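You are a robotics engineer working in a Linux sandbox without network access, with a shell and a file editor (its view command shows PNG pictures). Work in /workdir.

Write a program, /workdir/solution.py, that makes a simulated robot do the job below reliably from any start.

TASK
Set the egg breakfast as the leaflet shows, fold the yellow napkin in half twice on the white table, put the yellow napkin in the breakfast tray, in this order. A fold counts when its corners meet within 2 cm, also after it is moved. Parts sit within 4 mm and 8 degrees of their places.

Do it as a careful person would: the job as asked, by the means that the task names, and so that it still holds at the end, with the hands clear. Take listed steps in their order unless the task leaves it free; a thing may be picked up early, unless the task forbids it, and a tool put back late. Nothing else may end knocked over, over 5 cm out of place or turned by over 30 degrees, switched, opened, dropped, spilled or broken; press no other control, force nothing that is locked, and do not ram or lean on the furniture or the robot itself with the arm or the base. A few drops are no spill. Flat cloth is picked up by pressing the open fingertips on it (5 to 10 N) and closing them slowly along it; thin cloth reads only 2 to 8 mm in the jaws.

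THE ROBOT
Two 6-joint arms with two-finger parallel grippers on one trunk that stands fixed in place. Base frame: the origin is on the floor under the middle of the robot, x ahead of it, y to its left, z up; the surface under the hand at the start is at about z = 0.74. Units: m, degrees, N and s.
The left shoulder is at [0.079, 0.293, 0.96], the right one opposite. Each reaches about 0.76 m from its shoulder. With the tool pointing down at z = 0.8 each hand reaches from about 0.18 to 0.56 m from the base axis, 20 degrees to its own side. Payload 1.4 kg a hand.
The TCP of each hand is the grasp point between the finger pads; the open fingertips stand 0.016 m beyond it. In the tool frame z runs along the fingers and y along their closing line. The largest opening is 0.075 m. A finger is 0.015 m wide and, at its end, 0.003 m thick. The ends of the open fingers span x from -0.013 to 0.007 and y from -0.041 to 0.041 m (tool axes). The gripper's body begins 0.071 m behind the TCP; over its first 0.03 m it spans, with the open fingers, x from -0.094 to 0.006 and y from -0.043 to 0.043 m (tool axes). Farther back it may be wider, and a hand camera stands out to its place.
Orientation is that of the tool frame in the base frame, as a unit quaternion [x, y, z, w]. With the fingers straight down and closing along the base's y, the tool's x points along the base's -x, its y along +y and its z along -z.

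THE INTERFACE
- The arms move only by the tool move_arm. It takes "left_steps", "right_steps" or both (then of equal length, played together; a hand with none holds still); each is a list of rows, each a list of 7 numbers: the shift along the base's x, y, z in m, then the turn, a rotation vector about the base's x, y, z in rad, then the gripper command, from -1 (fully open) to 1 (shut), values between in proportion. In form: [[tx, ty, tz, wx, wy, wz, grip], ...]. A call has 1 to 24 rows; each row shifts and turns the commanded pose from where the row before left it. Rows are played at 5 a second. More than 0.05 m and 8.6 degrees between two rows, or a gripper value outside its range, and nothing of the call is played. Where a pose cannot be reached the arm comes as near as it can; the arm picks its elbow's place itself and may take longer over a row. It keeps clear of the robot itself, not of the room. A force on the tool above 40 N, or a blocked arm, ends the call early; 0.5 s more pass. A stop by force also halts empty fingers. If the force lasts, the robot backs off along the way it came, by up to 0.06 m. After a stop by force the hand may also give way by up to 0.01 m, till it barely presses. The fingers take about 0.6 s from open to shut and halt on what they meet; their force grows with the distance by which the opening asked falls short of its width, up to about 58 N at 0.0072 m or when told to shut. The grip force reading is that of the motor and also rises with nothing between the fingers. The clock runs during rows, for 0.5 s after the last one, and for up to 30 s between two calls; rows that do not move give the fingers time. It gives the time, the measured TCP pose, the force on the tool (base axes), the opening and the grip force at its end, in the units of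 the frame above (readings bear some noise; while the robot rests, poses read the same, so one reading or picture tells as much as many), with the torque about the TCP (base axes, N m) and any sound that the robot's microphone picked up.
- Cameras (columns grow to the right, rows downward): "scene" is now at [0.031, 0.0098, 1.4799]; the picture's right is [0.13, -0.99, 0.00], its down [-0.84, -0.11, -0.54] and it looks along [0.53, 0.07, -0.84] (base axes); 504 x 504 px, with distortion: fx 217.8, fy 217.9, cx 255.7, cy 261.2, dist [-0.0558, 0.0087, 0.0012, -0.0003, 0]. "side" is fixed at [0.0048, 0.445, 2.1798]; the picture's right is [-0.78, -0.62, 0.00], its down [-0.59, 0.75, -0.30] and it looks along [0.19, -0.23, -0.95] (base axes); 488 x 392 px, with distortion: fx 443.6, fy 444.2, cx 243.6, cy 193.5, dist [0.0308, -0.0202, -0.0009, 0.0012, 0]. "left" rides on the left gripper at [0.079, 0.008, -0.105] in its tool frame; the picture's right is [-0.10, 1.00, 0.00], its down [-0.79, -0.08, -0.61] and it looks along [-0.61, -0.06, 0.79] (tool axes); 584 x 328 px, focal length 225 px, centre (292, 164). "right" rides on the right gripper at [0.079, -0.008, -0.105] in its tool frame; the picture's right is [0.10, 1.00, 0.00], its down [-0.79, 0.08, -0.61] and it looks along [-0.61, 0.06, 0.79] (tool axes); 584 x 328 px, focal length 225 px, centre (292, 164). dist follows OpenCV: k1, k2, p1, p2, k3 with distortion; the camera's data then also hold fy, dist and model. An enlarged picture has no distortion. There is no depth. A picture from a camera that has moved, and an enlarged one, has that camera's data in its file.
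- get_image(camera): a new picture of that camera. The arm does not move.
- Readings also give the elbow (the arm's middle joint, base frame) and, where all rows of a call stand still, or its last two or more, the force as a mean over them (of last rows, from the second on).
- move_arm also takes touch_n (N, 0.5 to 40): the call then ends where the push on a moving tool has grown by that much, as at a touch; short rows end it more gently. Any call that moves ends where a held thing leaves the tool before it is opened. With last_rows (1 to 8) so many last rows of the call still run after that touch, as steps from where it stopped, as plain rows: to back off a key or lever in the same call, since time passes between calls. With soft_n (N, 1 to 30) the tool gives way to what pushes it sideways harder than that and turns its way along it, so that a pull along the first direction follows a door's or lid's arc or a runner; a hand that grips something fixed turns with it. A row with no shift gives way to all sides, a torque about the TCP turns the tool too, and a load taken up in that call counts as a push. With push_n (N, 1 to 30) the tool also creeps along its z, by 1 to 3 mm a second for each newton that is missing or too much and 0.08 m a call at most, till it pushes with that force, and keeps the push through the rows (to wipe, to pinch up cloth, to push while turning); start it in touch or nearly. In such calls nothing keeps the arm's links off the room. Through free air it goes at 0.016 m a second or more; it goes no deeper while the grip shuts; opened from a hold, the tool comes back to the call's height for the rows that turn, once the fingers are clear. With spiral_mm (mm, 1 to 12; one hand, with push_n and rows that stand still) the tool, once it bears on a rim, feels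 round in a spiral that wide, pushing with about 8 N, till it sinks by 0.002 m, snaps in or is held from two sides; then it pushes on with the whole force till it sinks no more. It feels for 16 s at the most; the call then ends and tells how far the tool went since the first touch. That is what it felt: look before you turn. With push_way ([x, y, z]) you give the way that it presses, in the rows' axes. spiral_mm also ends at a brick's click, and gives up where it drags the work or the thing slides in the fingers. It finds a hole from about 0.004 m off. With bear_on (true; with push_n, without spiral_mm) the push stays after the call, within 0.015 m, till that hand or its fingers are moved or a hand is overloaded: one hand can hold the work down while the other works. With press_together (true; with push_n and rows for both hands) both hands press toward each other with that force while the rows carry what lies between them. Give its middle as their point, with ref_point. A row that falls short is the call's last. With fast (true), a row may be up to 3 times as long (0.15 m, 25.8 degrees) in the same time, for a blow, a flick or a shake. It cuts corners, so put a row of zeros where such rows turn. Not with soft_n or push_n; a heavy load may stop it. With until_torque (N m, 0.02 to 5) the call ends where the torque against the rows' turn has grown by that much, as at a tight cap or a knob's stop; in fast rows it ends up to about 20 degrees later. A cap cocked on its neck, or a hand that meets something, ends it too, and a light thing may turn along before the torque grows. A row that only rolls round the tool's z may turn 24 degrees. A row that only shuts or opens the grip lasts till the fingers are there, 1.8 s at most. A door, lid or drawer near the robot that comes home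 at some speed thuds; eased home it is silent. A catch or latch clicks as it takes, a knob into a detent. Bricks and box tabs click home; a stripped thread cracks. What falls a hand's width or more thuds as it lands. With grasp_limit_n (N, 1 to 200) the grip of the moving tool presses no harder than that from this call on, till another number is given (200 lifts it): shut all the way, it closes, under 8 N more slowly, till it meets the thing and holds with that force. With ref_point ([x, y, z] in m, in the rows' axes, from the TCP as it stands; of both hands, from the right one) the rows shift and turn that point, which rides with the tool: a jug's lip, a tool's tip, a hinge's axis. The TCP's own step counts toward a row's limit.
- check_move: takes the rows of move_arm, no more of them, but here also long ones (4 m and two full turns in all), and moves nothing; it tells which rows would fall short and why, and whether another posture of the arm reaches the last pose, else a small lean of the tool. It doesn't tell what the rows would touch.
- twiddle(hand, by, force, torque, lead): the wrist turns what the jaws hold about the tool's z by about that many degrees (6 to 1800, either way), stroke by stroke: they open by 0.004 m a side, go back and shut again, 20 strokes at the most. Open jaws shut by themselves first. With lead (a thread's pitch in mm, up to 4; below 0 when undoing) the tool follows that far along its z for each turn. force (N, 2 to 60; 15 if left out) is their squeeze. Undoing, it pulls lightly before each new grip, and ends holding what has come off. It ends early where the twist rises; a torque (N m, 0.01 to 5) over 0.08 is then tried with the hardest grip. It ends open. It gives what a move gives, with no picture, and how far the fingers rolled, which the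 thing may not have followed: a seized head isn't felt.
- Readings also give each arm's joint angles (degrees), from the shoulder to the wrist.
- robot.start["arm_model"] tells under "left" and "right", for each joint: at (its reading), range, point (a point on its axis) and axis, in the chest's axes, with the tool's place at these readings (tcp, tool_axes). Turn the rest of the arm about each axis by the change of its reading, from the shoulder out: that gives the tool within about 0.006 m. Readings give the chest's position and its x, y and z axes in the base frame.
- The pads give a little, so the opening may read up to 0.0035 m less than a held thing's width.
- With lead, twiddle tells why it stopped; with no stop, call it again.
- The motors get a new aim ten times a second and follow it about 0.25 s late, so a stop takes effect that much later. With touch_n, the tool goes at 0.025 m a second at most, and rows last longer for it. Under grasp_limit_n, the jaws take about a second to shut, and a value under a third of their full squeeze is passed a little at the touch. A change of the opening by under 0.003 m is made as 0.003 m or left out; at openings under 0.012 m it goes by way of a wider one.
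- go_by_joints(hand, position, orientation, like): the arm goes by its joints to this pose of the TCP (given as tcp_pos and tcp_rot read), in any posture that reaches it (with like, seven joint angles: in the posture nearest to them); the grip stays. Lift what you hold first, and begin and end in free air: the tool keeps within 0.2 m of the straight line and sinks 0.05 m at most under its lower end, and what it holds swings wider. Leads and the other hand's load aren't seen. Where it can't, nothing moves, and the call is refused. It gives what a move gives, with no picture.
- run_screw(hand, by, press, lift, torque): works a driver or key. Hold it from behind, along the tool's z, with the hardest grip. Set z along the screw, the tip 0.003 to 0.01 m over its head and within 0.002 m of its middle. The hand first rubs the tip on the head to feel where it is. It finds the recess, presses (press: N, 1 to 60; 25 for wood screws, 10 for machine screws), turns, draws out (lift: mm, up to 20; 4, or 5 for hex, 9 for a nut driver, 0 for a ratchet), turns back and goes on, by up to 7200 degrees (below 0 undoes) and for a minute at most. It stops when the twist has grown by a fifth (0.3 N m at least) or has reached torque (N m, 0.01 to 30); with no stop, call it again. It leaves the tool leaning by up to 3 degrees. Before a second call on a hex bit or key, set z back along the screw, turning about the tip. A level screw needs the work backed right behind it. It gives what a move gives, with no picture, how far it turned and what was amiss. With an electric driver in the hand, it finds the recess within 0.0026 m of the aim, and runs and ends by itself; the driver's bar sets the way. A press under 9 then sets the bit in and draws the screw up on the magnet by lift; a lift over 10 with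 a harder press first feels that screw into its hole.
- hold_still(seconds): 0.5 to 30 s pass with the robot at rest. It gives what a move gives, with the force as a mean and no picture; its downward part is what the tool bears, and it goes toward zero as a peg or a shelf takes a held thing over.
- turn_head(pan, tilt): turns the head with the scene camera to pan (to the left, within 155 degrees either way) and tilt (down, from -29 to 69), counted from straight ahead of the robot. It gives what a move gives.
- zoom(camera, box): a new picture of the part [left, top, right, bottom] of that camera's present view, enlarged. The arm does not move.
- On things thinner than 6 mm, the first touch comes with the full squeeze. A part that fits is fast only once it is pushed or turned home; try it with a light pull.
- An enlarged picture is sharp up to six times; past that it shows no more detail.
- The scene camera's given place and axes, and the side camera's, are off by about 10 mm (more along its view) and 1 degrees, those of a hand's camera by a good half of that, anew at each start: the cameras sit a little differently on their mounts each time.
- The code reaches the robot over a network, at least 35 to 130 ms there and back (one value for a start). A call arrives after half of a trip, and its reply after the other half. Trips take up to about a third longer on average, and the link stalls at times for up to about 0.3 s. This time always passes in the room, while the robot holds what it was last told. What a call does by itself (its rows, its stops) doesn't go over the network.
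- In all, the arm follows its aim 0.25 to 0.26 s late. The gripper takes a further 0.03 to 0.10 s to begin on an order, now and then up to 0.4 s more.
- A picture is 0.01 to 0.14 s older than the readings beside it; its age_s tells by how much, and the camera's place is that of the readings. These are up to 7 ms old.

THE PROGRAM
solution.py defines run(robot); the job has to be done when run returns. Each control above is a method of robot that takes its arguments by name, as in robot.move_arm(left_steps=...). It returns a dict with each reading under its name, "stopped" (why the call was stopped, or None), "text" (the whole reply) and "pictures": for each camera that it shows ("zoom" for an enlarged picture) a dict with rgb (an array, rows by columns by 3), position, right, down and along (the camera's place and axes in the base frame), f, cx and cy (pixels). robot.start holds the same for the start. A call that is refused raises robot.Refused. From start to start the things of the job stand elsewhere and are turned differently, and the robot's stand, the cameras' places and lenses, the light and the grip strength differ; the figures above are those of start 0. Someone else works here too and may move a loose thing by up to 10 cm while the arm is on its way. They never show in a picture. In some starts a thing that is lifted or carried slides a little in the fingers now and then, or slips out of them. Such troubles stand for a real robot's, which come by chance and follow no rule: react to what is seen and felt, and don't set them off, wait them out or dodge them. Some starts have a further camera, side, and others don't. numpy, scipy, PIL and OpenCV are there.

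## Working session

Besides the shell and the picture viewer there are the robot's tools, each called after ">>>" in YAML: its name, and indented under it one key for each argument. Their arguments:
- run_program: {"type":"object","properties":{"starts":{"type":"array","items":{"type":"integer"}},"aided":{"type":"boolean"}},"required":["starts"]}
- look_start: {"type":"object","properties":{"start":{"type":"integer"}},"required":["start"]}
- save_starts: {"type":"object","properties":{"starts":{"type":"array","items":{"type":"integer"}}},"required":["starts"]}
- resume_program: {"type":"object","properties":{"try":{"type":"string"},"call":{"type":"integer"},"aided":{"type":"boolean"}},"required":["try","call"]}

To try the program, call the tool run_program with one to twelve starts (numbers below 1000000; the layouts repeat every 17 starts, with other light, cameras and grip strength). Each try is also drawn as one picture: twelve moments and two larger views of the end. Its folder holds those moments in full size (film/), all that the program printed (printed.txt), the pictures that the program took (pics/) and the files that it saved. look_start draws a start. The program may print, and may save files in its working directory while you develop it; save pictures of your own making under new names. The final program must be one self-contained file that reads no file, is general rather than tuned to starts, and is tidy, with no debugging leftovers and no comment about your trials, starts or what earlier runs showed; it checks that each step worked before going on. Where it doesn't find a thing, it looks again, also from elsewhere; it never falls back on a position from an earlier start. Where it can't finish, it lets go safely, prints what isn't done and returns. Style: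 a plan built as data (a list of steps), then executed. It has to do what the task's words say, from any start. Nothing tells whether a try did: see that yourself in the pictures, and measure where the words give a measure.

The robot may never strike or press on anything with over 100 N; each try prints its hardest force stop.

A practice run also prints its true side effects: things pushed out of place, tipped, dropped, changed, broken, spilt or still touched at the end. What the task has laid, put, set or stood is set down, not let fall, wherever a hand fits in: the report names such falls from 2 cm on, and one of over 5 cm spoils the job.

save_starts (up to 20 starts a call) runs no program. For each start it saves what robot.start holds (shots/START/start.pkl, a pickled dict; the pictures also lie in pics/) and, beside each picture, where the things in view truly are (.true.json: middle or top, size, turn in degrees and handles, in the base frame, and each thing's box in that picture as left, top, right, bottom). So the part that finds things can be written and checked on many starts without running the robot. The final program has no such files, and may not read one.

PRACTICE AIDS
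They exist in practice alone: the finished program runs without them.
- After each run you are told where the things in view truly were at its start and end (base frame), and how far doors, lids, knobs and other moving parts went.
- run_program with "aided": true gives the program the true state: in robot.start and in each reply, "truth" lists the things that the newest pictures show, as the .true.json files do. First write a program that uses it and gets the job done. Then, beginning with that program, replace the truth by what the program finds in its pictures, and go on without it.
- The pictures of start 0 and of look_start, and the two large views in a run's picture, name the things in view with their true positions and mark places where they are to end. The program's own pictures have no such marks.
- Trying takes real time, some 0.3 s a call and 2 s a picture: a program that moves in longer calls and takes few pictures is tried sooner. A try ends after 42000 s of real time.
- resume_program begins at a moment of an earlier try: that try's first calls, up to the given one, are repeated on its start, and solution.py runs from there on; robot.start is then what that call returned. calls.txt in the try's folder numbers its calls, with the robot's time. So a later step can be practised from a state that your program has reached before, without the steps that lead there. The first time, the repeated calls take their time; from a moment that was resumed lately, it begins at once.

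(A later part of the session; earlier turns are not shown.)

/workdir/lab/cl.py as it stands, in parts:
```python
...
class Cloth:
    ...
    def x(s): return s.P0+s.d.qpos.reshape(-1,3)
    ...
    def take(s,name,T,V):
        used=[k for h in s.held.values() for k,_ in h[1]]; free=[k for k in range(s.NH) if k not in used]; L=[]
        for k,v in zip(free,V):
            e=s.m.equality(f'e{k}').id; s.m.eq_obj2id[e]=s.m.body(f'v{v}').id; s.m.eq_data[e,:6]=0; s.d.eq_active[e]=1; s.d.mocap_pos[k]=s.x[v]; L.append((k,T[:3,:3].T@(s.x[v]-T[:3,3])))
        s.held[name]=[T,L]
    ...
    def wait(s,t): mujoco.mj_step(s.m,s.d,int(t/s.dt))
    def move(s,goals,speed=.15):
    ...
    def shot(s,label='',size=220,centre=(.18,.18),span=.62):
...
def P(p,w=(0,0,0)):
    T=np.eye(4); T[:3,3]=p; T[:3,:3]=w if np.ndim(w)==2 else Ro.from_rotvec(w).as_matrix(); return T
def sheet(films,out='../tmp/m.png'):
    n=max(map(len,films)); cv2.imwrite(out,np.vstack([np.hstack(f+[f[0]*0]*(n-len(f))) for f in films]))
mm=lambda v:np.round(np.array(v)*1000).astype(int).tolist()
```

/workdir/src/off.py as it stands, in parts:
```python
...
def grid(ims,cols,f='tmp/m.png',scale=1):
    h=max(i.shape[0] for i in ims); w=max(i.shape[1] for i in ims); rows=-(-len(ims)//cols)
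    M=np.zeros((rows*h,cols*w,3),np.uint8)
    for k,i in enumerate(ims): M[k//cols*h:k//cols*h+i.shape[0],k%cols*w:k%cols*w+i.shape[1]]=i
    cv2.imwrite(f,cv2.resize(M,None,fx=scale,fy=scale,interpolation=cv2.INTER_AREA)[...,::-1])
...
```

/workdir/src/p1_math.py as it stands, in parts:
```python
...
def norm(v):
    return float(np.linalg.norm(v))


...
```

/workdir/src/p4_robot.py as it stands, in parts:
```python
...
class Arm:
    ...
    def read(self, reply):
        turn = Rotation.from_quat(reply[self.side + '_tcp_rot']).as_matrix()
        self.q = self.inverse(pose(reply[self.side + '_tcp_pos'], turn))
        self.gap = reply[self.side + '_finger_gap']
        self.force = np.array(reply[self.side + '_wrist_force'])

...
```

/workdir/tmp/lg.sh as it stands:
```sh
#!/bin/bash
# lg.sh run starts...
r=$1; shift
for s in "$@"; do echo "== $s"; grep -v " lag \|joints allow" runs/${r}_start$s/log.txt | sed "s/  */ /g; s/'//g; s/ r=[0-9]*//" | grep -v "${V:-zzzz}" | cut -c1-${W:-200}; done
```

View /workdir/tmp/m.png

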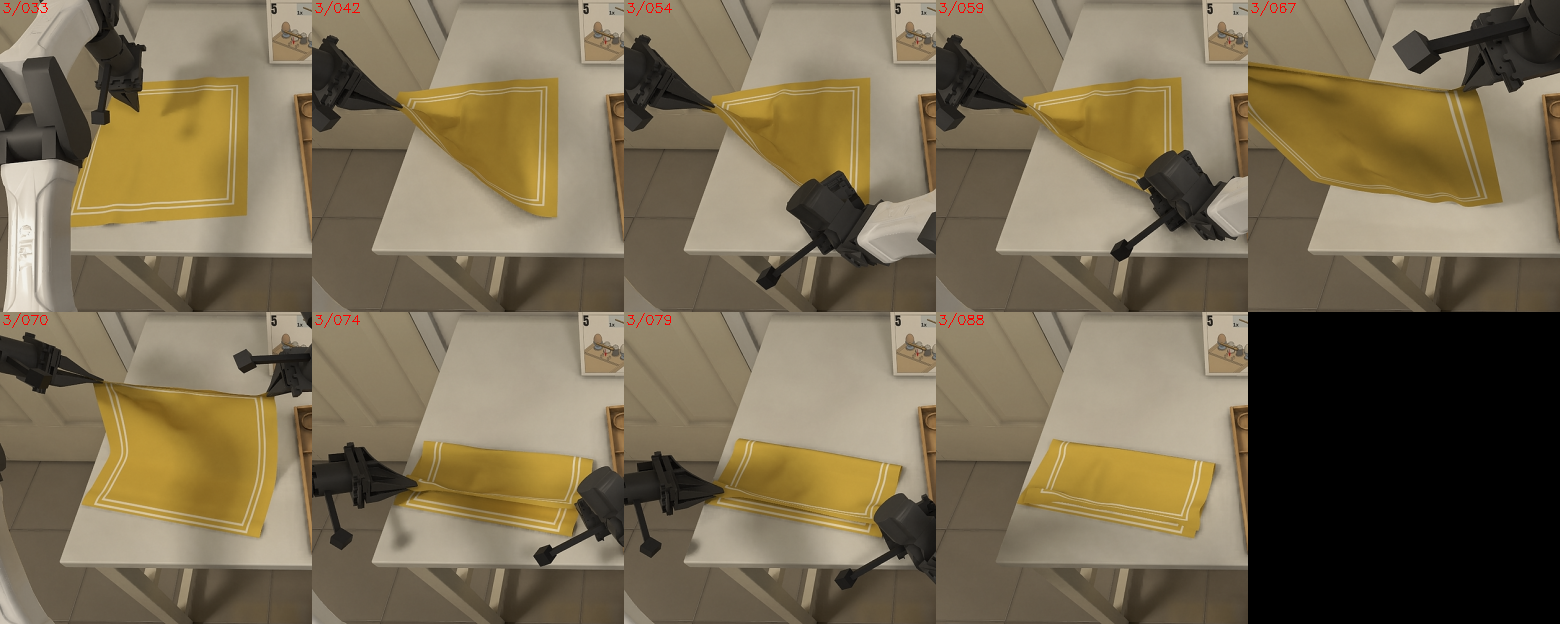

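```bash
cd /workdir && V='plan|scooped|before entry' W=200 tmp/lg.sh 020 1 6 9 10 14; ls runs/020_start3/pics | grep png | tr '\n' ' '; cat tmp/zz.py
```

```text
== 1
[0 t=0] variant 0.105 0.085 0.2 0.115 0.028 40 40 0.045
[18 t=40] plan J0.9 turn 4 1 bulge 0 [ 209.5 -159.4 0. ] [473.5 333.6 740. ] [549.4 387.2 740. ]
[24 t=55] dragged [l h0 p90 x[0, 0, 0] m40 g202 c87 a480 J0][l h5 p86 x[0, -4, 0] m18 g268 c88 a480 J0] z19.1 F12.4 g0.0 z20.4 F8.3 g0.0 touch 4.4 wanted [75.9 53.7] got [81.2 56.8]
[26 t=57] brought [[691, 190, 0], [709, 545, -10], [350, 547, -28], [335, 204, 0]] 0.747
[29 t=66] scooped m14 g109 [(z43.9 F-3.6 g59.8, [0, -1, -1], [l h-46 p28 x[-1, -2, 0] m25 g113 c59 a480 J0])]
[30 t=69] taken [l h-46 p28 x[-1, -2, 0] m25 g113 c59 a480 J0] z19.7 F2.7 g1.6 tip-corner [ 22.9 -23.4 40.2]
[32 t=74] raised m23 g109 [(z224.6 F-4.3 g1.6, [0, -3, 0], [l h-45 p58 x[0, 0, 0] m23 g230 c235 a480 J0])]
[33 t=74] raised [[686, 202, 0], [674, 559, 13], [458, 408, 202], [331, 206, 7]] 0.965
[42 t=94] before entry [[679, 202, 0], [663, 558, 5], [459, 407, 204], [326, 243, 2]] 0.967
[43 t=96] entered m9 g35 [(z55.9 F2.4 g60.0, [-4, 3, 0], [r h51 p44 x[4, 8, -3] m8 g11 c27 a111 J1])]
[45 t=98] traced m11 g68 [(z55.1 F-2.1 g60.0, [-7, 7, -1], [r h51 p44 x[4, 8, -3] m8 g11 c27 a111 J1])]
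[47 t=98] traced [[687, 207, 0], [655, 562, 2], [460, 407, 204], [404, 214, 2]] 0.967
[50 t=102] trace grip [r h51 p44 x[4, 8, -3] m8 g11 c27 a111 J1]cam1 z54.1 F10.5 g59.6 dz 18.5 z30.2 F-0.4 g0.0 corner-tip [ 27.5 -30.9 -7. ] now [ 37.5 -28.9 -1. ]
== 6
[0 t=0] variant 0.06 0.05 0.15 0.15 0.034 35 40 0.045
[17 t=38] plan J0.6 turn -0 0 bulge 0 [ 220.6 -143.8 0. ] [470.6 190.2 740. ] [565.8 246.6 740. ]
[23 t=54] dragged [l h0 p90 x[0, 0, 0] m37 g202 c87 a480 J0][l h1 p82 x[-2, -7, 0] m16 g281 c74 a480 J0] z14.9 F9.1 g0.0 z14.6 F8.6 g0.0 touch -1.4 wanted [95.3 56.4] got [96.4 58.3]
[25 t=56] brought [[692, 51, 4], [715, 393, -28], [355, 394, -30], [351, 55, 0]] 0.76
[29 t=66] scooped m23 g22 [(z40.9 F-4.0 g59.5, [2, 0, 2], [l h-48 p27 x[0, 0, 0] m23 g47 c54 a480 J0])]
[30 t=69] taken [l h-48 p27 x[0, 0, 0] m23 g47 c54 a480 J0] z14.3 F1.6 g1.7 tip-corner [ 23.5 -22.6 37.1]
[32 t=73] raised m24 g48 [(z170.8 F-2.0 g1.7, [1, -2, 2], [l h-49 p57 x[0, 0, 0] m47 g171 c206 a480 J0])]
[33 t=73] raised [[693, 57, 0], [687, 415, 3], [411, 301, 160], [340, 57, 0]] 0.919
[42 t=90] before entry [[690, 56, 0], [685, 415, 1], [412, 300, 162], [332, 76, 9]] 0.92
[43 t=93] entered m9 g29 [(z46.4 F3.0 g59.8, [0, -1, 1], [r h47 p38 x[3, 5, 0] m8 g12 c16 a148 J0])]
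[45 t=95] traced m12 g65 [(z45.4 F-3.5 g59.8, [1, 1, 0], [r h47 p38 x[3, 5, 0] m8 g12 c16 a148 J0])]
[47 t=95] traced [[691, 58, 0], [680, 416, -1], [413, 300, 162], [370, 68, 0]] 0.921
[50 t=100] trace grip [r h47 p38 x[3, 5, 0] m8 g12 c16 a148 J0]cam1 z43.5 F10.5 g59.8 dz 7.1 z27.5 F2.1 g0.0 corner-tip [-33. -13.9 -11.7] now [-33. -13.9 -11.7]
== 9
[0 t=0] variant 0.06 0.05 0.15 0.15 0.028 40 30 0.06
[17 t=37] plan J1.2 turn 8 6 bulge 0 [ 226.7 -125.1 0. ] [587.7 277.9 740. ] [599.7 342.1 740. ]
[23 t=51] dragged [l h4 p78 x[-1, -12, 1] m17 g290 c87 a480 J1][l h4 p75 x[0, -3, 0] m17 g297 c86 a480 J0] z18.7 F11.0 g0.0 z19.6 F9.0 g0.0 touch 3.8 wanted [12. 64.2] got [14.6 66.4]
[25 t=53] brought [[753, 110, 0], [710, 454, -30], [354, 421, 0], [395, 70, 0]] 0.752
[28 t=61] scooped m22 g29 [(z31.3 F-3.8 g60.9, [-8, 15, -13], [l h-48 p27 x[0, 0, 0] m23 g36 c77 a480 J0])]
[29 t=64] taken [l h-48 p27 x[0, 0, 0] m23 g36 c77 a480 J0] z15.9 F2.0 g0.7 tip-corner [ 9.6 -3.1 8.5]
[31 t=68] raised m24 g37 [(z173.9 F-2.5 g0.7, [1, -2, 0], [l h-54 p56 x[0, 0, 0] m36 g181 c210 a480 J0])]
[32 t=68] raised [[751, 117, 0], [694, 473, -4], [417, 347, 168], [395, 68, 0]] 0.908
[41 t=85] before entry [[751, 117, 0], [694, 473, -4], [418, 347, 169], [395, 68, 0]] 0.909
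[42 t=87] entered m9 g62 [(z47.6 F2.9 g59.8, [1, 0, 1], [r h38 p40 x[0, 0, -2] m9 g44 c25 a160 J0])]
[44 t=90] traced m12 g95 [(z45.9 F-2.6 g59.8, [1, 1, 0], [r h38 p40 x[0, 0, -2] m9 g44 c25 a160 J0])]
[46 t=90] traced [[759, 127, 0], [679, 475, -14], [418, 347, 169], [433, 63, 0]] 0.909
[49 t=95] trace grip [r h38 p40 x[0, 0, -2] m9 g44 c25 a160 J0]cam1 z44.2 F11.3 g59.8 dz 7.9 z29.2 F1.9 g0.0 corner-tip [-18.1 -22.2 -19. ] now [-18.1 -22.2 -19. ]
== 10
[0 t=0] variant 0.13 0.1 0.22 0.1 0.028 40 40 0.045
[17 t=38] plan J0.1 turn 4 3 bulge 0 [ 209.7 -109.7 0. ] [552.7 188.3 740. ] [559.3 239.7 740. ]
[23 t=53] dragged [l h-11 p82 x[0, -8, -1] m20 g267 c88 a480 J0][l h-11 p82 x[0, 0, 0] m22 g273 c88 a480 J0] z16.2 F9.4 g0.0 z17.1 F5.8 g0.0 touch 1.1 wanted [ 6.6 51.4] got [ 7.2 58.4]
[25 t=55] brought [[712, -1, 0], [708, 345, -27], [348, 345, -22], [352, -5, 0]] 0.746
[29 t=65] scooped m23 g15 [(z35.6 F-1.2 g60.8, [-2, 8, -6], [l h-48 p27 x[0, 0, 0] m23 g40 c85 a480 J0])]
[30 t=68] taken [l h-48 p27 x[0, 0, 0] m23 g40 c85 a480 J0] z15.7 F2.6 g1.6 tip-corner [ 21.1 -24.6 30.4]
[32 t=73] raised m24 g41 [(z240.2 F-1.6 g1.6, [0, -2, -1], [l h-50 p57 x[0, 0, 0] m39 g254 c270 a480 J0])]
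[33 t=73] raised [[707, 9, 0], [655, 362, 5], [465, 188, 240], [349, -1, 9]] 0.992
[42 t=90] before entry [[698, 6, 0], [654, 360, 3], [465, 188, 241], [342, 34, 0]] 0.992
[43 t=92] entered m14 g34 [(z45.8 F1.5 g60.0, [1, 1, 3], [r h42 p40 x[0, 0, 0] m13 g16 c24 a199 J0])]
[45 t=94] traced m17 g70 [(z45.2 F4.0 g60.0, [0, 0, 2], [r h42 p40 x[0, 0, 0] m13 g16 c24 a199 J0])]
[47 t=94] traced [[724, 21, 0], [641, 367, 0], [466, 188, 241], [421, 5, 4]] 0.992
[50 t=100] trace grip [r h42 p40 x[0, 0, 0] m13 g16 c24 a199 J0]cam1 z40.8 F12.2 g59.6 dz 4.5 z27.4 F1.6 g0.0 corner-tip [ 26.9 -51.4 -4.1] now [ 15.9 -40.4 -11.1]
== 14
[0 t=0] variant 0.105 0.085 0.2 0.115 0.034 35 40 0.06
[18 t=39] plan J0.5 turn 4 2 bulge 0 [ 234.8 -109.3 0. ] [524.8 313.7 740. ] [574. 390.1 740. ]
[24 t=53] dragged [l h0 p90 x[0, 0, 0] m24 g253 c87 a480 J0][l h9 p79 x[0, -11, 0] m20 g278 c87 a480 J1] z16.6 F11.0 g0.0 z16.0 F8.1 g0.0 touch 0.0 wanted [49.2 76.4] got [41.1 77.2]
[26 t=55] brought [[690, 138, 0], [682, 496, -5], [322, 487, -4], [330, 130, 0]] 0.746
[30 t=65] scooped m23 g50 [(z24.2 F-2.5 g60.7, [-12, 29, -16], [l h-48 p27 x[0, 0, 0] m26 g53 c68 a480 J0])]
[31 t=67] !! move_arm stops so far: 1, the hardest at 102 N | stopped in row 6 (left hand): the force on the tool passed its limit at 102 N (the readings are from after the stop); the commanded pose i
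[31 t=67] taken [l h-48 p27 x[0, 0, 0] m26 g53 c68 a480 J0] z9.2 F1.5 g1.7 tip-corner [20.8 3.3 4.8]
[33 t=72] !! move_arm stops so far: 1, the hardest at 102 N
[33 t=72] raised m25 g65 [(z212.3 F-0.8 g1.7, [-3, 3, -3], [l h-46 p61 x[0, 0, 0] m25 g201 c235 a480 J0])]
[34 t=72] raised [[685, 146, 0], [647, 504, 0], [425, 372, 192], [325, 135, 0]] 0.947
[35 t=78] !! move_arm stops so far: 1, the hardest at 102 N
[36 t=82] !! move_arm stops so far: 1, the hardest at 102 N
[37 t=83] !! move_arm stops so far: 1, the hardest at 102 N
[38 t=86] !! move_arm stops so far: 1, the hardest at 102 N
[39 t=88] !! move_arm stops so far: 1, the hardest at 102 N
[41 t=88] before entry [[683, 146, 0], [648, 504, 0], [425, 371, 192], [323, 148, 1]] 0.947
[42 t=90] !! move_arm stops so far: 1, the hardest at 102 N
[42 t=90] entered m9 g40 [(z50.8 F2.4 g60.1, [-4, 1, 0], [r h58 p46 x[12, 11, 2] m8 g11 c24 a118 J3])]
[44 t=92] !! move_arm stops so far: 1, the hardest at 102 N
[44 t=92] traced m13 g76 [(z50.1 F-1.4 g60.1, [1, 2, 0], [r h58 p46 x[12, 11, 2] m8 g11 c24 a118 J3])]
[46 t=92] traced [[702, 162, 0], [637, 515, -3], [426, 371, 192], [352, 144, 11]] 0.947
[47 t=94] !! move_arm stops so far: 1, the hardest at 102 N
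[49 t=97] !! move_arm stops so far: 1, the hardest at 102 N
[49 t=97] trace grip [r h58 p46 x[12, 11, 2] m8 g11 c24 a118 J3]cam1 z48.4 F11.0 g59.7 dz 13.8 z36.0 F-2.7 g0.0 corner-tip [ -6.4 -38. -24.6] now [-19.4 -31. -24.6]
000_left.png 000_right.png 000_scene.png 000_side.png 004_zoom.png 007_right.png 009_right.png 012_right.png 018_left.png 020_left.png 023_left.png 033_zoom.png 040_left.png 042_zoom.png 053_right.png 054_zoom.png 056_right.png 058_right.png 059_zoom.png 062_right.png 064_right.png 067_zoom.png 070_zoom.png 071_left.png 072_right.png 074_zoom.png 075_left.png 076_right.png 079_zoom.png 080_left.png 081_right.png 088_zoom.png import sys,cv2,numpy as np
exec(open('src/off.py').read())
cols=int(sys.argv[1]); k=float(sys.argv[2]); ims=[]
for f in sys.argv[3:]:
    r,s,n=f.split('/'); im=cv2.imread(glob.glob(f'runs/{r}_start{s}/pics/{int(n):03d}_*.png')[0])[...,::-1]
    g=cv2.createCLAHE(4,(2,2)).apply(cv2.GaussianBlur(im[...,0].copy(),(0,0),1.2)); o=cv2.resize(np.dstack([g,g,im[...,2]]),None,fx=k,fy=k,interpolation=cv2.INTER_AREA); cv2.putText(o,f,(2,12),0,.45,(255,0,0),1); ims.append(o)
grid(ims,cols)
```

```bash
cd /workdir && cat > tmp/h.py <<'E'
# python3 tmp/h.py RUN kind cols scale start:a:b ...   (kind right/left/zoom; a:b slice among those)
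import sys,cv2,glob,numpy as np
exec(open('src/off.py').read())
run,kind,cols,k=sys.argv[1],sys.argv[2],int(sys.argv[3]),float(sys.argv[4]); ims=[]
for f in sys.argv[5:]:
    s,a,b=f.split(':'); fs=sorted(glob.glob(f'runs/{run}_start{s}/pics/*_{kind}.png'))[int(a):int(b) if b else None]
    for g in fs:
        im=cv2.imread(g)[...,::-1]
        if kind!='zoom': im=im[:,92:492]
        o=cv2.resize(np.ascontiguousarray(im),None,fx=k,fy=k,interpolation=cv2.INTER_AREA); cv2.putText(o,s+'/'+g.split('/')[-1][:3],(2,12),0,.45,(255,0,0),1); ims.append(o)
grid(ims,cols)
E
python3 tmp/h.py 020 right 5 0.8 3:4:9 16:4:9 1:4:9 6:4:9 10:4:9
```

```text
(no output)
```

View /workdir/tmp/m.png

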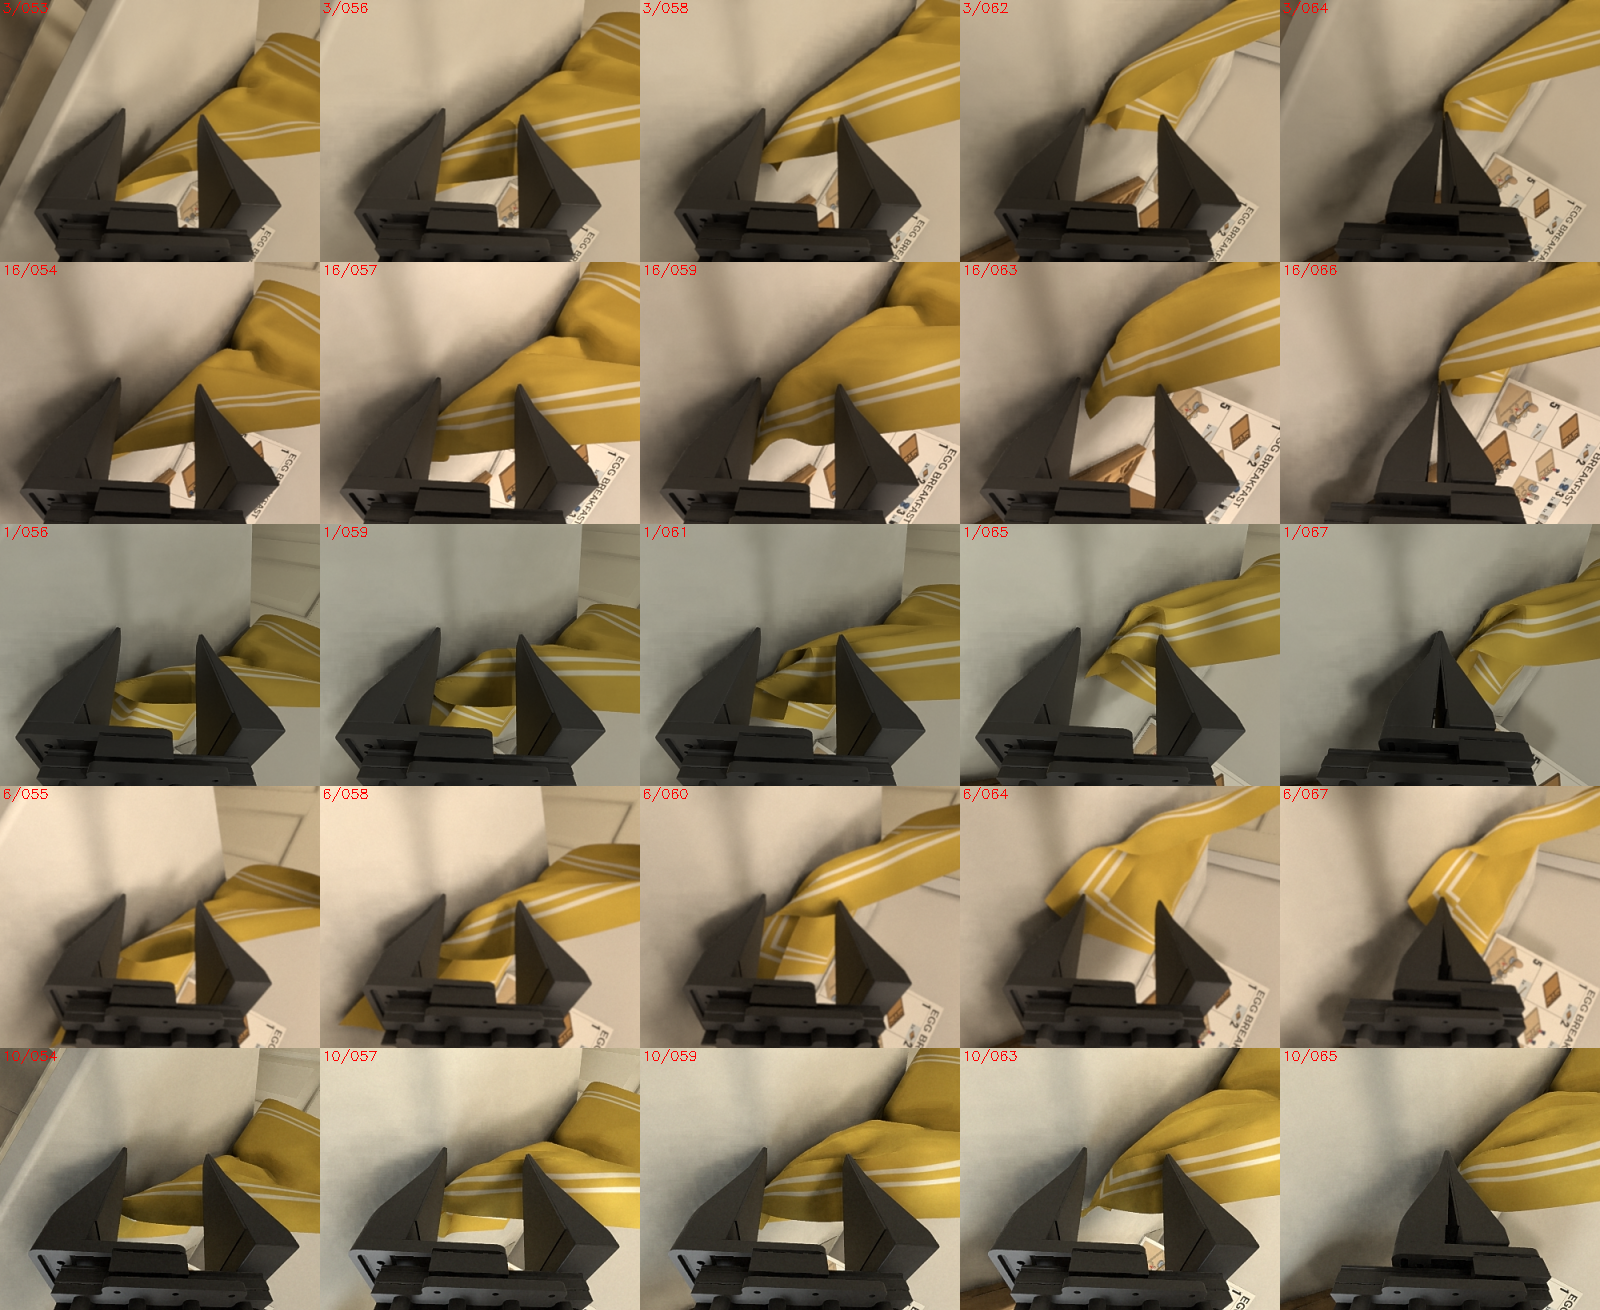

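```bash
cd /workdir
python3 - <<'E'
import cv2,glob,numpy as np
exec(open('src/off.py').read())
ims=[]
for f in ['3/040_left','3/071_left','3/075_left','3/080_left','3/072_right','3/076_right','3/081_right','3/088_zoom']:
    s,n=f.split('/'); im=cv2.imread(f'runs/020_start{s}/pics/{n}.png')[...,::-1]
    im=im[:,92:492] if 'zoom' not in n else cv2.resize(im[170:400,60:460],(400,230))
    o=np.zeros((328,400,3),np.uint8); o[:im.shape[0]]=im; cv2.putText(o,f,(2,12),0,.45,(255,0,0),1); ims.append(o)
for s in (5,13,9,14):
    g=sorted(glob.glob(f'runs/020_start{s}/pics/*_left.png'))[4]; o=np.ascontiguousarray(cv2.imread(g)[:,92:492,::-1]); cv2.putText(o,str(s),(2,12),0,.45,(255,0,0),1); ims.append(o)
grid(ims,4)
E
```

```text
(no output)
```

View /workdir/tmp/m.png

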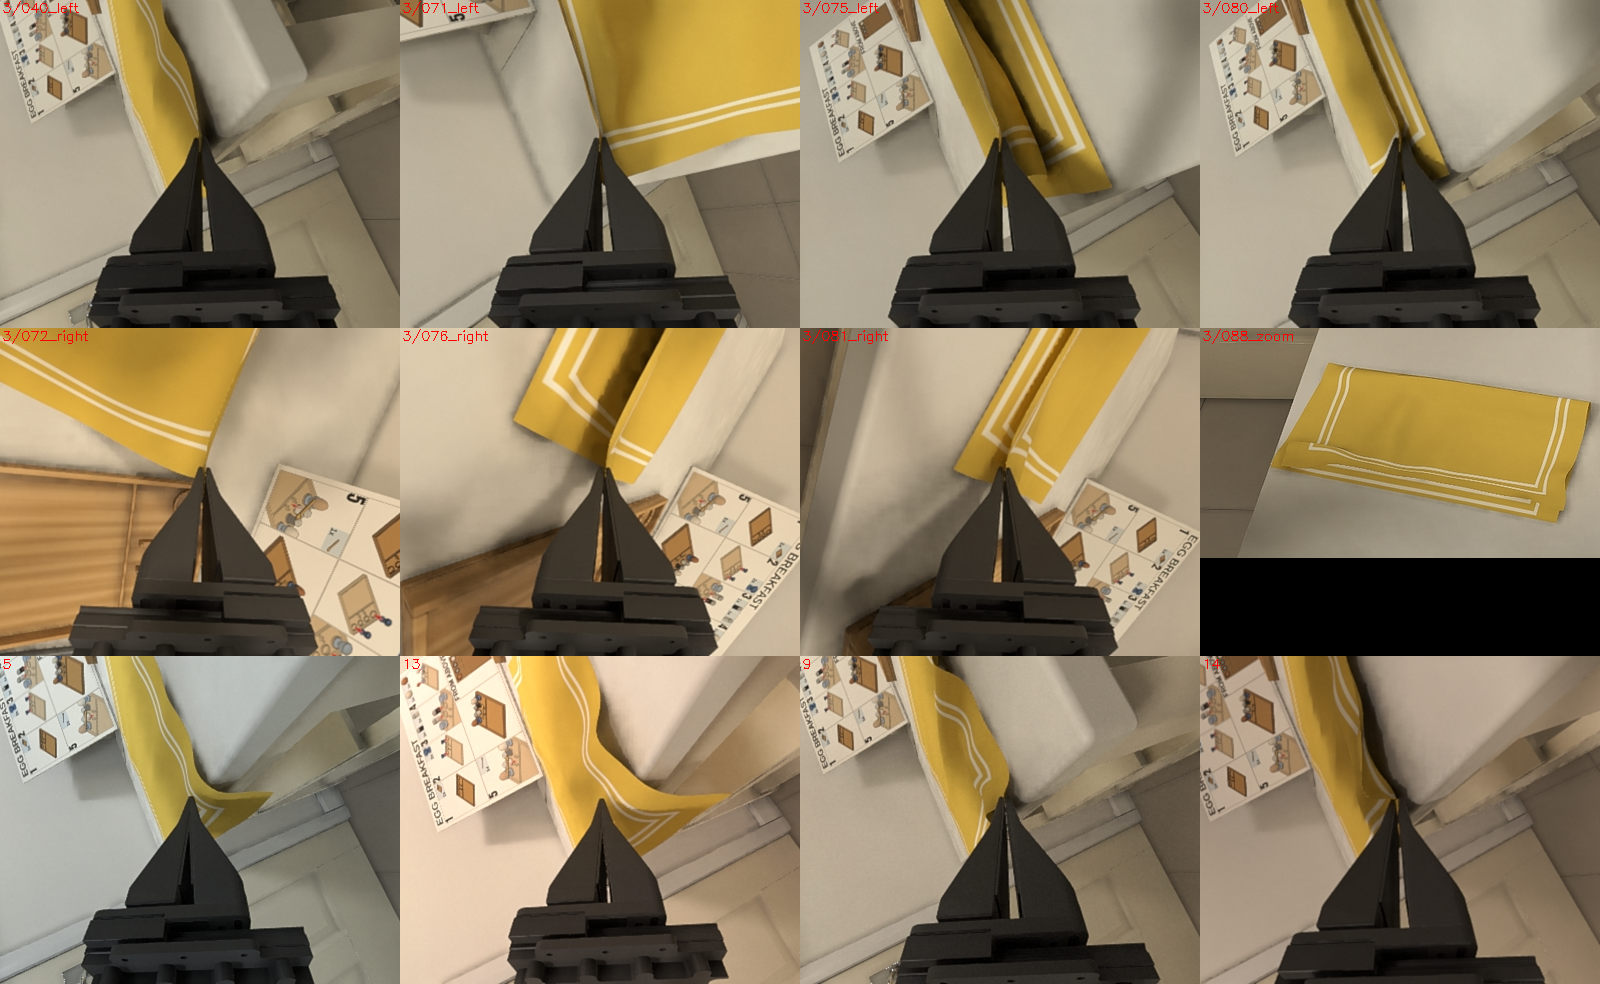

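```bash
cd /workdir && ls lab && cat lab/cl.py && cat tmp/fake.py tmp/g.py
```

```text
MUJOCO_LOG.TXT
cl.py
rep.py
seq.py
t1.py
t2.py
"""Own small cloth model, for comparing fold paths offline."""
import mujoco, numpy as np, cv2, time
from scipy.spatial.transform import Rotation as Ro
class Cloth:
    def __init__(s,n=15,young=6e4,mu=.5,muc=.7,dt=.0015,size=(.36,.353),mass=.03,edge=.006,left=None,it=25,extra=''):
        s.n=n; sp=[size[0]/(n-1),size[1]/(n-1)]; s.size=size
        table='<geom name="t" type="plane" size="1 1 .1" contype="2" conaffinity="2" friction="%f" priority="1" solref=".01 1"/>'%mu if left is None else f'<geom name="t" type="box" pos="0 {left-1} -.02" size="1 1 .02" contype="2" conaffinity="2" friction="{mu}" priority="1" solref=".01 1"/>'
        P=[(i*sp[0],j*sp[1],.0015) for i in range(n) for j in range(n)]
        tri=[]
        for i in range(n-1):
            for j in range(n-1):
                a,b,c,d=i*n+j,(i+1)*n+j,(i+1)*n+j+1,i*n+j+1
                tri+=[(a,b,c),(a,c,d)]
        s.tri=np.array(tri); m=mass/n/n
        bodies=''.join(f'<body name="v{k}" pos="{p[0]} {p[1]} {p[2]}"><inertial pos="0 0 0" mass="{m}" diaginertia="1e-9 1e-9 1e-9"/>'+''.join(f'<joint type="slide" axis="{a}" damping="{m*6}"/>' for a in('1 0 0','0 1 0','0 0 1'))+'<geom size=".0015" contype="2" conaffinity="0"/></body>' for k,p in enumerate(P))
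        NH=8; s.NH=NH
        hands=''.join(f'<body name="h{k}" mocap="true" pos="0 0 1"/>' for k in range(NH))
        eq=''.join(f'<connect name="e{k}" body1="h{k}" body2="v0" anchor="0 0 0" active="false" solref=".008 1"/>' for k in range(NH))
        xml=f'''<mujoco><option timestep="{dt}" solver="CG" iterations="{it}" tolerance="1e-9" jacobian="sparse" ls_iterations="8" cone="elliptic" impratio="3"><flag island="disable"/></option><size memory="200M"/><worldbody>{table}{extra}{bodies}{hands}</worldbody>
<deformable><flex name="c" dim="2" radius=".0015" body="{' '.join(f'v{k}' for k in range(n*n))}" vertex="{' '.join(['0 0 0']*n*n)}" element="{' '.join(map(str,s.tri.ravel()))}"><contact contype="1" conaffinity="1" selfcollide="auto" internal="false" friction="{muc}" solref=".008 1"/><elasticity young="{young}" poisson="0" thickness="1e-3" elastic2d="bend"/></flex></deformable>
<equality><flex flex="c" solref="{edge} 1" solimp=".95 .99 .001"/>{eq}</equality></mujoco>'''
        s.m=mujoco.MjModel.from_xml_string(xml); s.d=mujoco.MjData(s.m); s.P0=np.array(P); s.held={}; s.film=[]; s.dt=dt; s.left=left
        s.K=[(n-1)*n,n*n-1,n-1,0]   # far right, far left, near left, near right
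        mujoco.mj_forward(s.m,s.d)
    @property
    def x(s): return s.P0+s.d.qpos.reshape(-1,3)
    def set(s,x): s.d.qpos[:]=(x-s.P0).ravel(); s.d.qvel[:]=0; mujoco.mj_forward(s.m,s.d)
    def grab(s,name,T,r=.02,most=4,spread=0):
        x=s.x; d=np.linalg.norm((x-T[:3,3]),axis=1); V=[v for v in np.argsort(d)[:most] if d[v]<r]
        s.take(name,T,V)
    def take(s,name,T,V):
        used=[k for h in s.held.values() for k,_ in h[1]]; free=[k for k in range(s.NH) if k not in used]; L=[]
        for k,v in zip(free,V):
            e=s.m.equality(f'e{k}').id; s.m.eq_obj2id[e]=s.m.body(f'v{v}').id; s.m.eq_data[e,:6]=0; s.d.eq_active[e]=1; s.d.mocap_pos[k]=s.x[v]; L.append((k,T[:3,:3].T@(s.x[v]-T[:3,3])))
        s.held[name]=[T,L]
    def drop(s,name):
        for k,_ in s.held.pop(name)[1]: s.d.eq_active[s.m.equality(f'e{k}').id]=0
    def wait(s,t): mujoco.mj_step(s.m,s.d,int(t/s.dt))
    def move(s,goals,speed=.15):
        A={h:s.held[h][0] for h in goals}; W={h:Ro.from_matrix(goals[h][:3,:3]@A[h][:3,:3].T).as_rotvec() for h in goals}
        N=max(1,int(max(max(np.linalg.norm(goals[h][:3,3]-A[h][:3,3]),.07*np.linalg.norm(W[h])) for h in goals)/speed/s.dt/2))
        for i in range(1,N+1):
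            for h in goals:
                R=Ro.from_rotvec(W[h]*i/N).as_matrix()@A[h][:3,:3]; p=A[h][:3,3]+(goals[h][:3,3]-A[h][:3,3])*i/N
                for k,o in s.held[h][1]: s.d.mocap_pos[k]=p+R@o
            mujoco.mj_step(s.m,s.d,2)
        for h in goals: s.held[h][0]=goals[h]
    def corners(s): return s.x[s.K]
    def shot(s,label='',size=220,centre=(.18,.18),span=.62):
        x=s.x-[*centre,0]; el=np.radians(62); view=np.array([[0,-1,0],[-np.sin(el),0,-np.cos(el)],[np.cos(el),0,-np.sin(el)]]); q=x@view.T; uv=q[:,:2]*size/span+size/2
        im=np.full((size,size,3),225,np.uint8); pix=lambda p:((np.array(p)-[*centre,0])@view.T)[...,:2]*size/span+size/2
        cv2.polylines(im,[pix(s.P0[s.K]).astype(np.int32)],True,(190,190,190),1)
        sh=pix(s.x*[1,1,0])
        for t in s.tri: cv2.fillConvexPoly(im,sh[t].astype(np.int32),(170,170,170))
        N=np.cross(x[s.tri[:,1]]-x[s.tri[:,0]],x[s.tri[:,2]]-x[s.tri[:,0]]); N/=np.linalg.norm(N,axis=1)[:,None]+1e-12
        for k in np.argsort(x[s.tri].mean(1)[:,2]):
            up=N[k]@view[2]<0; l=.45+.55*abs(N[k]@[-.3,.4,.866]); col=np.array((30,200,240) if up else (60,130,240))*l
            cv2.fillConvexPoly(im,(uv[s.tri[k]]*16).astype(np.int32),col.tolist(),cv2.LINE_AA,4)
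        for k,v in enumerate(s.K): cv2.putText(im,str(k),tuple(uv[v].astype(int)),0,.4,(160,0,0),1)
        cv2.putText(im,label,(2,11),0,.38,(0,0,200),1); s.film.append(im)
def P(p,w=(0,0,0)):
    T=np.eye(4); T[:3,3]=p; T[:3,:3]=w if np.ndim(w)==2 else Ro.from_rotvec(w).as_matrix(); return T
def sheet(films,out='../tmp/m.png'):
    n=max(map(len,films)); cv2.imwrite(out,np.vstack([np.hstack(f+[f[0]*0]*(n-len(f))) for f in films]))
mm=lambda v:np.round(np.array(v)*1000).astype(int).tolist()
# dry run with a fake robot: ideal kinematics, no pictures
import sys
exec(open('src/off.py').read()); exec(open('src/dev.py').read()); exec(open('src/x_cloth.py').read()); exec(open('src/x_face.py').read()); exec(open('src/x_cone.py').read()); exec(open('src/x_two.py').read()); exec(open(sys.argv[1]).read())
import os
class Fake:
    class Refused(Exception): pass
    def __init__(s,i):
        s.start=pickle.load(open(f'shots/{i}/start.pkl','rb')); tr=json.load(open(f'shots/{i}/pics/000_scene.true.json')); s.start['truth']=tr if isinstance(tr,list) else tr['things']
        s.T={a:pose(s.start[a+'_tcp_pos'],Rotation.from_quat(s.start[a+'_tcp_rot']).as_matrix()) for a in ('left','right')}; s.t=0
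    def move_arm(s,left_steps=(),right_steps=(),**k):
        r=dict(stopped=None,text='')
        for a,rows in (('left',left_steps),('right',right_steps)):
            for w in rows: s.T[a]=nudge(np.array(w[:6]),s.T[a][:3,3])@s.T[a]
            r.update({a+'_tcp_pos':s.T[a][:3,3],a+'_tcp_rot':Rotation.from_matrix(s.T[a][:3,:3]).as_quat(),a+'_finger_gap':.002,a+'_wrist_force':[0,0,0],a+'_gripper_force':0})
        s.t+=.2*max(len(left_steps),len(right_steps))+.5; r['t']=s.t
        return r
def setup(robot,sides):
    c=Cell(robot); c.belief.put_tray(true_pose(robot.truth['breakfast tray'][0])); c.park(*c.body.arms); return c
def shot(*a): pass
Arm.give=lambda s,q:np.zeros(6)
Belief.look=lambda *a:None
FAKE=True
Arm.learn=lambda s,b:None
Arm.FRICTION=Arm.FRICTION*1e-3
for i in map(int,sys.argv[2:]):
    f=Fake(i); os.chdir('tmp'); run(f); os.chdir('..'); print(i,open('tmp/log.txt').read()[-int(os.environ.get('N',300)):])
exec(open('src/off.py').read()); exec(open('src/x_cloth.py').read()); exec(open('src/x_face.py').read())
st=pickle.load(open('shots/1/start.pkl','rb')); R=Arm('right',st); L=Arm('left',st)
for y in (0.0,0.12,0.24):
  for cam in (1,-1):
    print('y',y,'cam',cam,'  rows pitch, cols heading 0,15,30,45,60,75,90: xmin..xmax')
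    for p in (25,35,45,55):
        row=[]
        for h in (0,15,30,45,60,75,90):
            ok=[]
            for x in np.arange(.2,.62,.01):
                T=jaw(put([x,y,TABLE+.003],flat(h,p,cam),END),.04); C,r=R.spheres(T,.04)
                if R.margin(T)>5*DEG and R.guard(T)>.012 and (C[:-28,2]-r[:-28]).min()>TABLE+.008: ok.append(x)
            row.append(f'{ok[0]:.2f}-{ok[-1]:.2f}' if ok else '    -    ')
        print('  ',p,' '.join(row))
```

```bash
cd /workdir/lab && cat > t3.py <<'E'
from cl import *
import sys
def run(off,flip,young=6e4):
    c=Cloth(n=17,young=young); c.wait(.05); x=c.x; K2=x[c.K[2]]; K3=x[c.K[3]].copy()
    G=K2+[.023,-.023,0]; T=P(G); n=c.n; c.take('L',T,[c.K[2],c.K[2]-1,c.K[2]+n,c.K[2]+n-1])
    ax=np.array([1,1,0])/2**.5; goal=K3+off
    for s,h in ((.06,.3),(.4,.75),(1,1)):
        p=G+s*(goal-G); p[2]=h*goal[2]; c.move({'L':P(p,np.radians(flip*h)*ax)},.12)
    c.wait(.6); x=c.x.reshape(n,n,3); k=x[0,0]
    print(off,flip,'K3 moved',mm(k-K3),'K0',mm(x[-1,0]-c.P0[c.K[0]]),'K1',mm(x[-1,-1]-c.P0[c.K[1]]))
    for j in (1,2,3,4):
        t=x[0,j+1]-x[0,j-1]; d=x[1,j]-x[0,j]; nn=np.cross(d,t); nn/=np.linalg.norm(nn); d/=np.linalg.norm(d); t/=np.linalg.norm(t)
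        print('   s',j*22,'P',mm(x[0,j]-k),'t',t.round(2),'d',d.round(2),'n',nn.round(2))
    print('   right edge',[mm(x[j,0]-k) for j in (1,2,3,5)])
    c.shot(str(off),size=300); return c.film
F=[]
for off,flip in (((.11,.2,.228),30),((.18,.16,.225),55),((.22,.11,.22),55),((.15,.11,.27),55),((.2,.03,.26),55)):
    F+=run(np.array(off),flip)
sheet([F])
E
time python3 t3.py
```

```text
[0.11  0.2   0.228] 30 K3 moved [-10, 3, 0] K0 [-10, 19, 0] K1 [-49, 13, 10]
   s 22 P [-1, 22, 4] t [0.03 0.94 0.35] d [ 0.98  0.05 -0.18] n [ 0.18 -0.35  0.92]
   s 44 P [1, 41, 15] t [0.13 0.81 0.57] d [ 0.88  0.16 -0.44] n [ 0.45 -0.56  0.7 ]
   s 66 P [5, 58, 29] t [0.2  0.73 0.65] d [ 0.81  0.24 -0.54] n [ 0.55 -0.63  0.54]
   s 88 P [10, 73, 44] t [0.26 0.68 0.69] d [ 0.77  0.28 -0.57] n [ 0.58 -0.68  0.45]
   right edge [[23, 1, 0], [45, 2, 0], [68, 3, 0], [113, 4, 0]]
[0.18  0.16  0.225] 55 K3 moved [-1, 1, 1] K0 [0, 1, 0] K1 [-1, -3, 16]
   s 22 P [4, 18, 12] t [0.26 0.77 0.58] d [ 0.8   0.18 -0.57] n [ 0.54 -0.62  0.57]
   s 44 P [12, 34, 26] t [0.4  0.69 0.6 ] d [ 0.61  0.33 -0.72] n [ 0.7  -0.66  0.29]
   s 66 P [22, 49, 38] t [0.5  0.64 0.58] d [ 0.79 -0.04 -0.61] n [ 0.36 -0.77  0.53]
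   s 88 P [34, 62, 51] t [0.54 0.58 0.61] d [ 0.84 -0.27 -0.48] n [ 0.11 -0.77  0.63]
   right edge [[22, 0, -1], [45, 0, -1], [68, 0, -1], [113, 0, -1]]
[0.22 0.11 0.22] 55 K3 moved [0, 0, 0] K0 [0, 0, 0] K1 [43, -85, 0]
   s 22 P [19, 2, 11] t [0.79 0.22 0.57] d [ 0.15  0.89 -0.44] n [ 0.6  -0.43 -0.67]
   s 44 P [35, 9, 25] t [0.63 0.5  0.6 ] d [ 0.4   0.56 -0.72] n [ 0.7  -0.7  -0.16]
   s 66 P [47, 24, 37] t [0.59 0.62 0.51] d [ 0.69  0.02 -0.73] n [ 0.47 -0.78  0.42]
   s 88 P [61, 37, 47] t [0.65 0.55 0.52] d [ 0.76 -0.37 -0.53] n [ 0.1  -0.74  0.66]
   right edge [[22, 0, 0], [45, 0, 0], [67, 0, 0], [112, 0, 0]]
[0.15 0.11 0.27] 55 K3 moved [-4, -20, 4] K0 [-6, 24, 0] K1 [-99, -66, 5]
   s 22 P [5, 13, 17] t [0.3  0.52 0.8 ] d [ 0.73  0.42 -0.54] n [ 0.62 -0.74  0.26]
   s 44 P [13, 23, 35] t [0.38 0.41 0.83] d [ 0.65  0.51 -0.56] n [ 0.65 -0.75  0.07]
   s 66 P [22, 32, 53] t [0.4  0.39 0.83] d [ 0.64  0.52 -0.56] n [ 0.66 -0.75  0.04]
   s 88 P [31, 40, 72] t [0.41 0.39 0.83] d [ 0.64  0.51 -0.56] n [ 0.65 -0.76  0.04]
   right edge [[22, 3, -4], [44, 5, -4], [67, 8, -4], [112, 13, -4]]
[0.2  0.03 0.26] 55 K3 moved [1, -7, 5] K0 [0, 4, 0] K1 [-41, -150, 11]
   s 22 P [18, -4, 12] t [ 0.83 -0.19  0.52] d [ 0.32  0.93 -0.16] n [ 0.46 -0.3  -0.84]
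   s 44 P [37, -8, 23] t [ 0.79 -0.14  0.59] d [ 0.36  0.89 -0.27] n [ 0.49 -0.43 -0.76]
   s 66 P [53, -10, 38] t [ 0.7  -0.04  0.71] d [ 0.43  0.82 -0.38] n [ 0.56 -0.58 -0.59]
   s 88 P [68, -10, 55] t [0.61 0.04 0.79] d [ 0.46  0.79 -0.41] n [ 0.64 -0.62 -0.46]
   right edge [[22, 0, -5], [44, 0, -5], [67, 1, -5], [112, 3, -5]]
real	0m27.161s
user	0m26.894s
sys	0m0.118s
```

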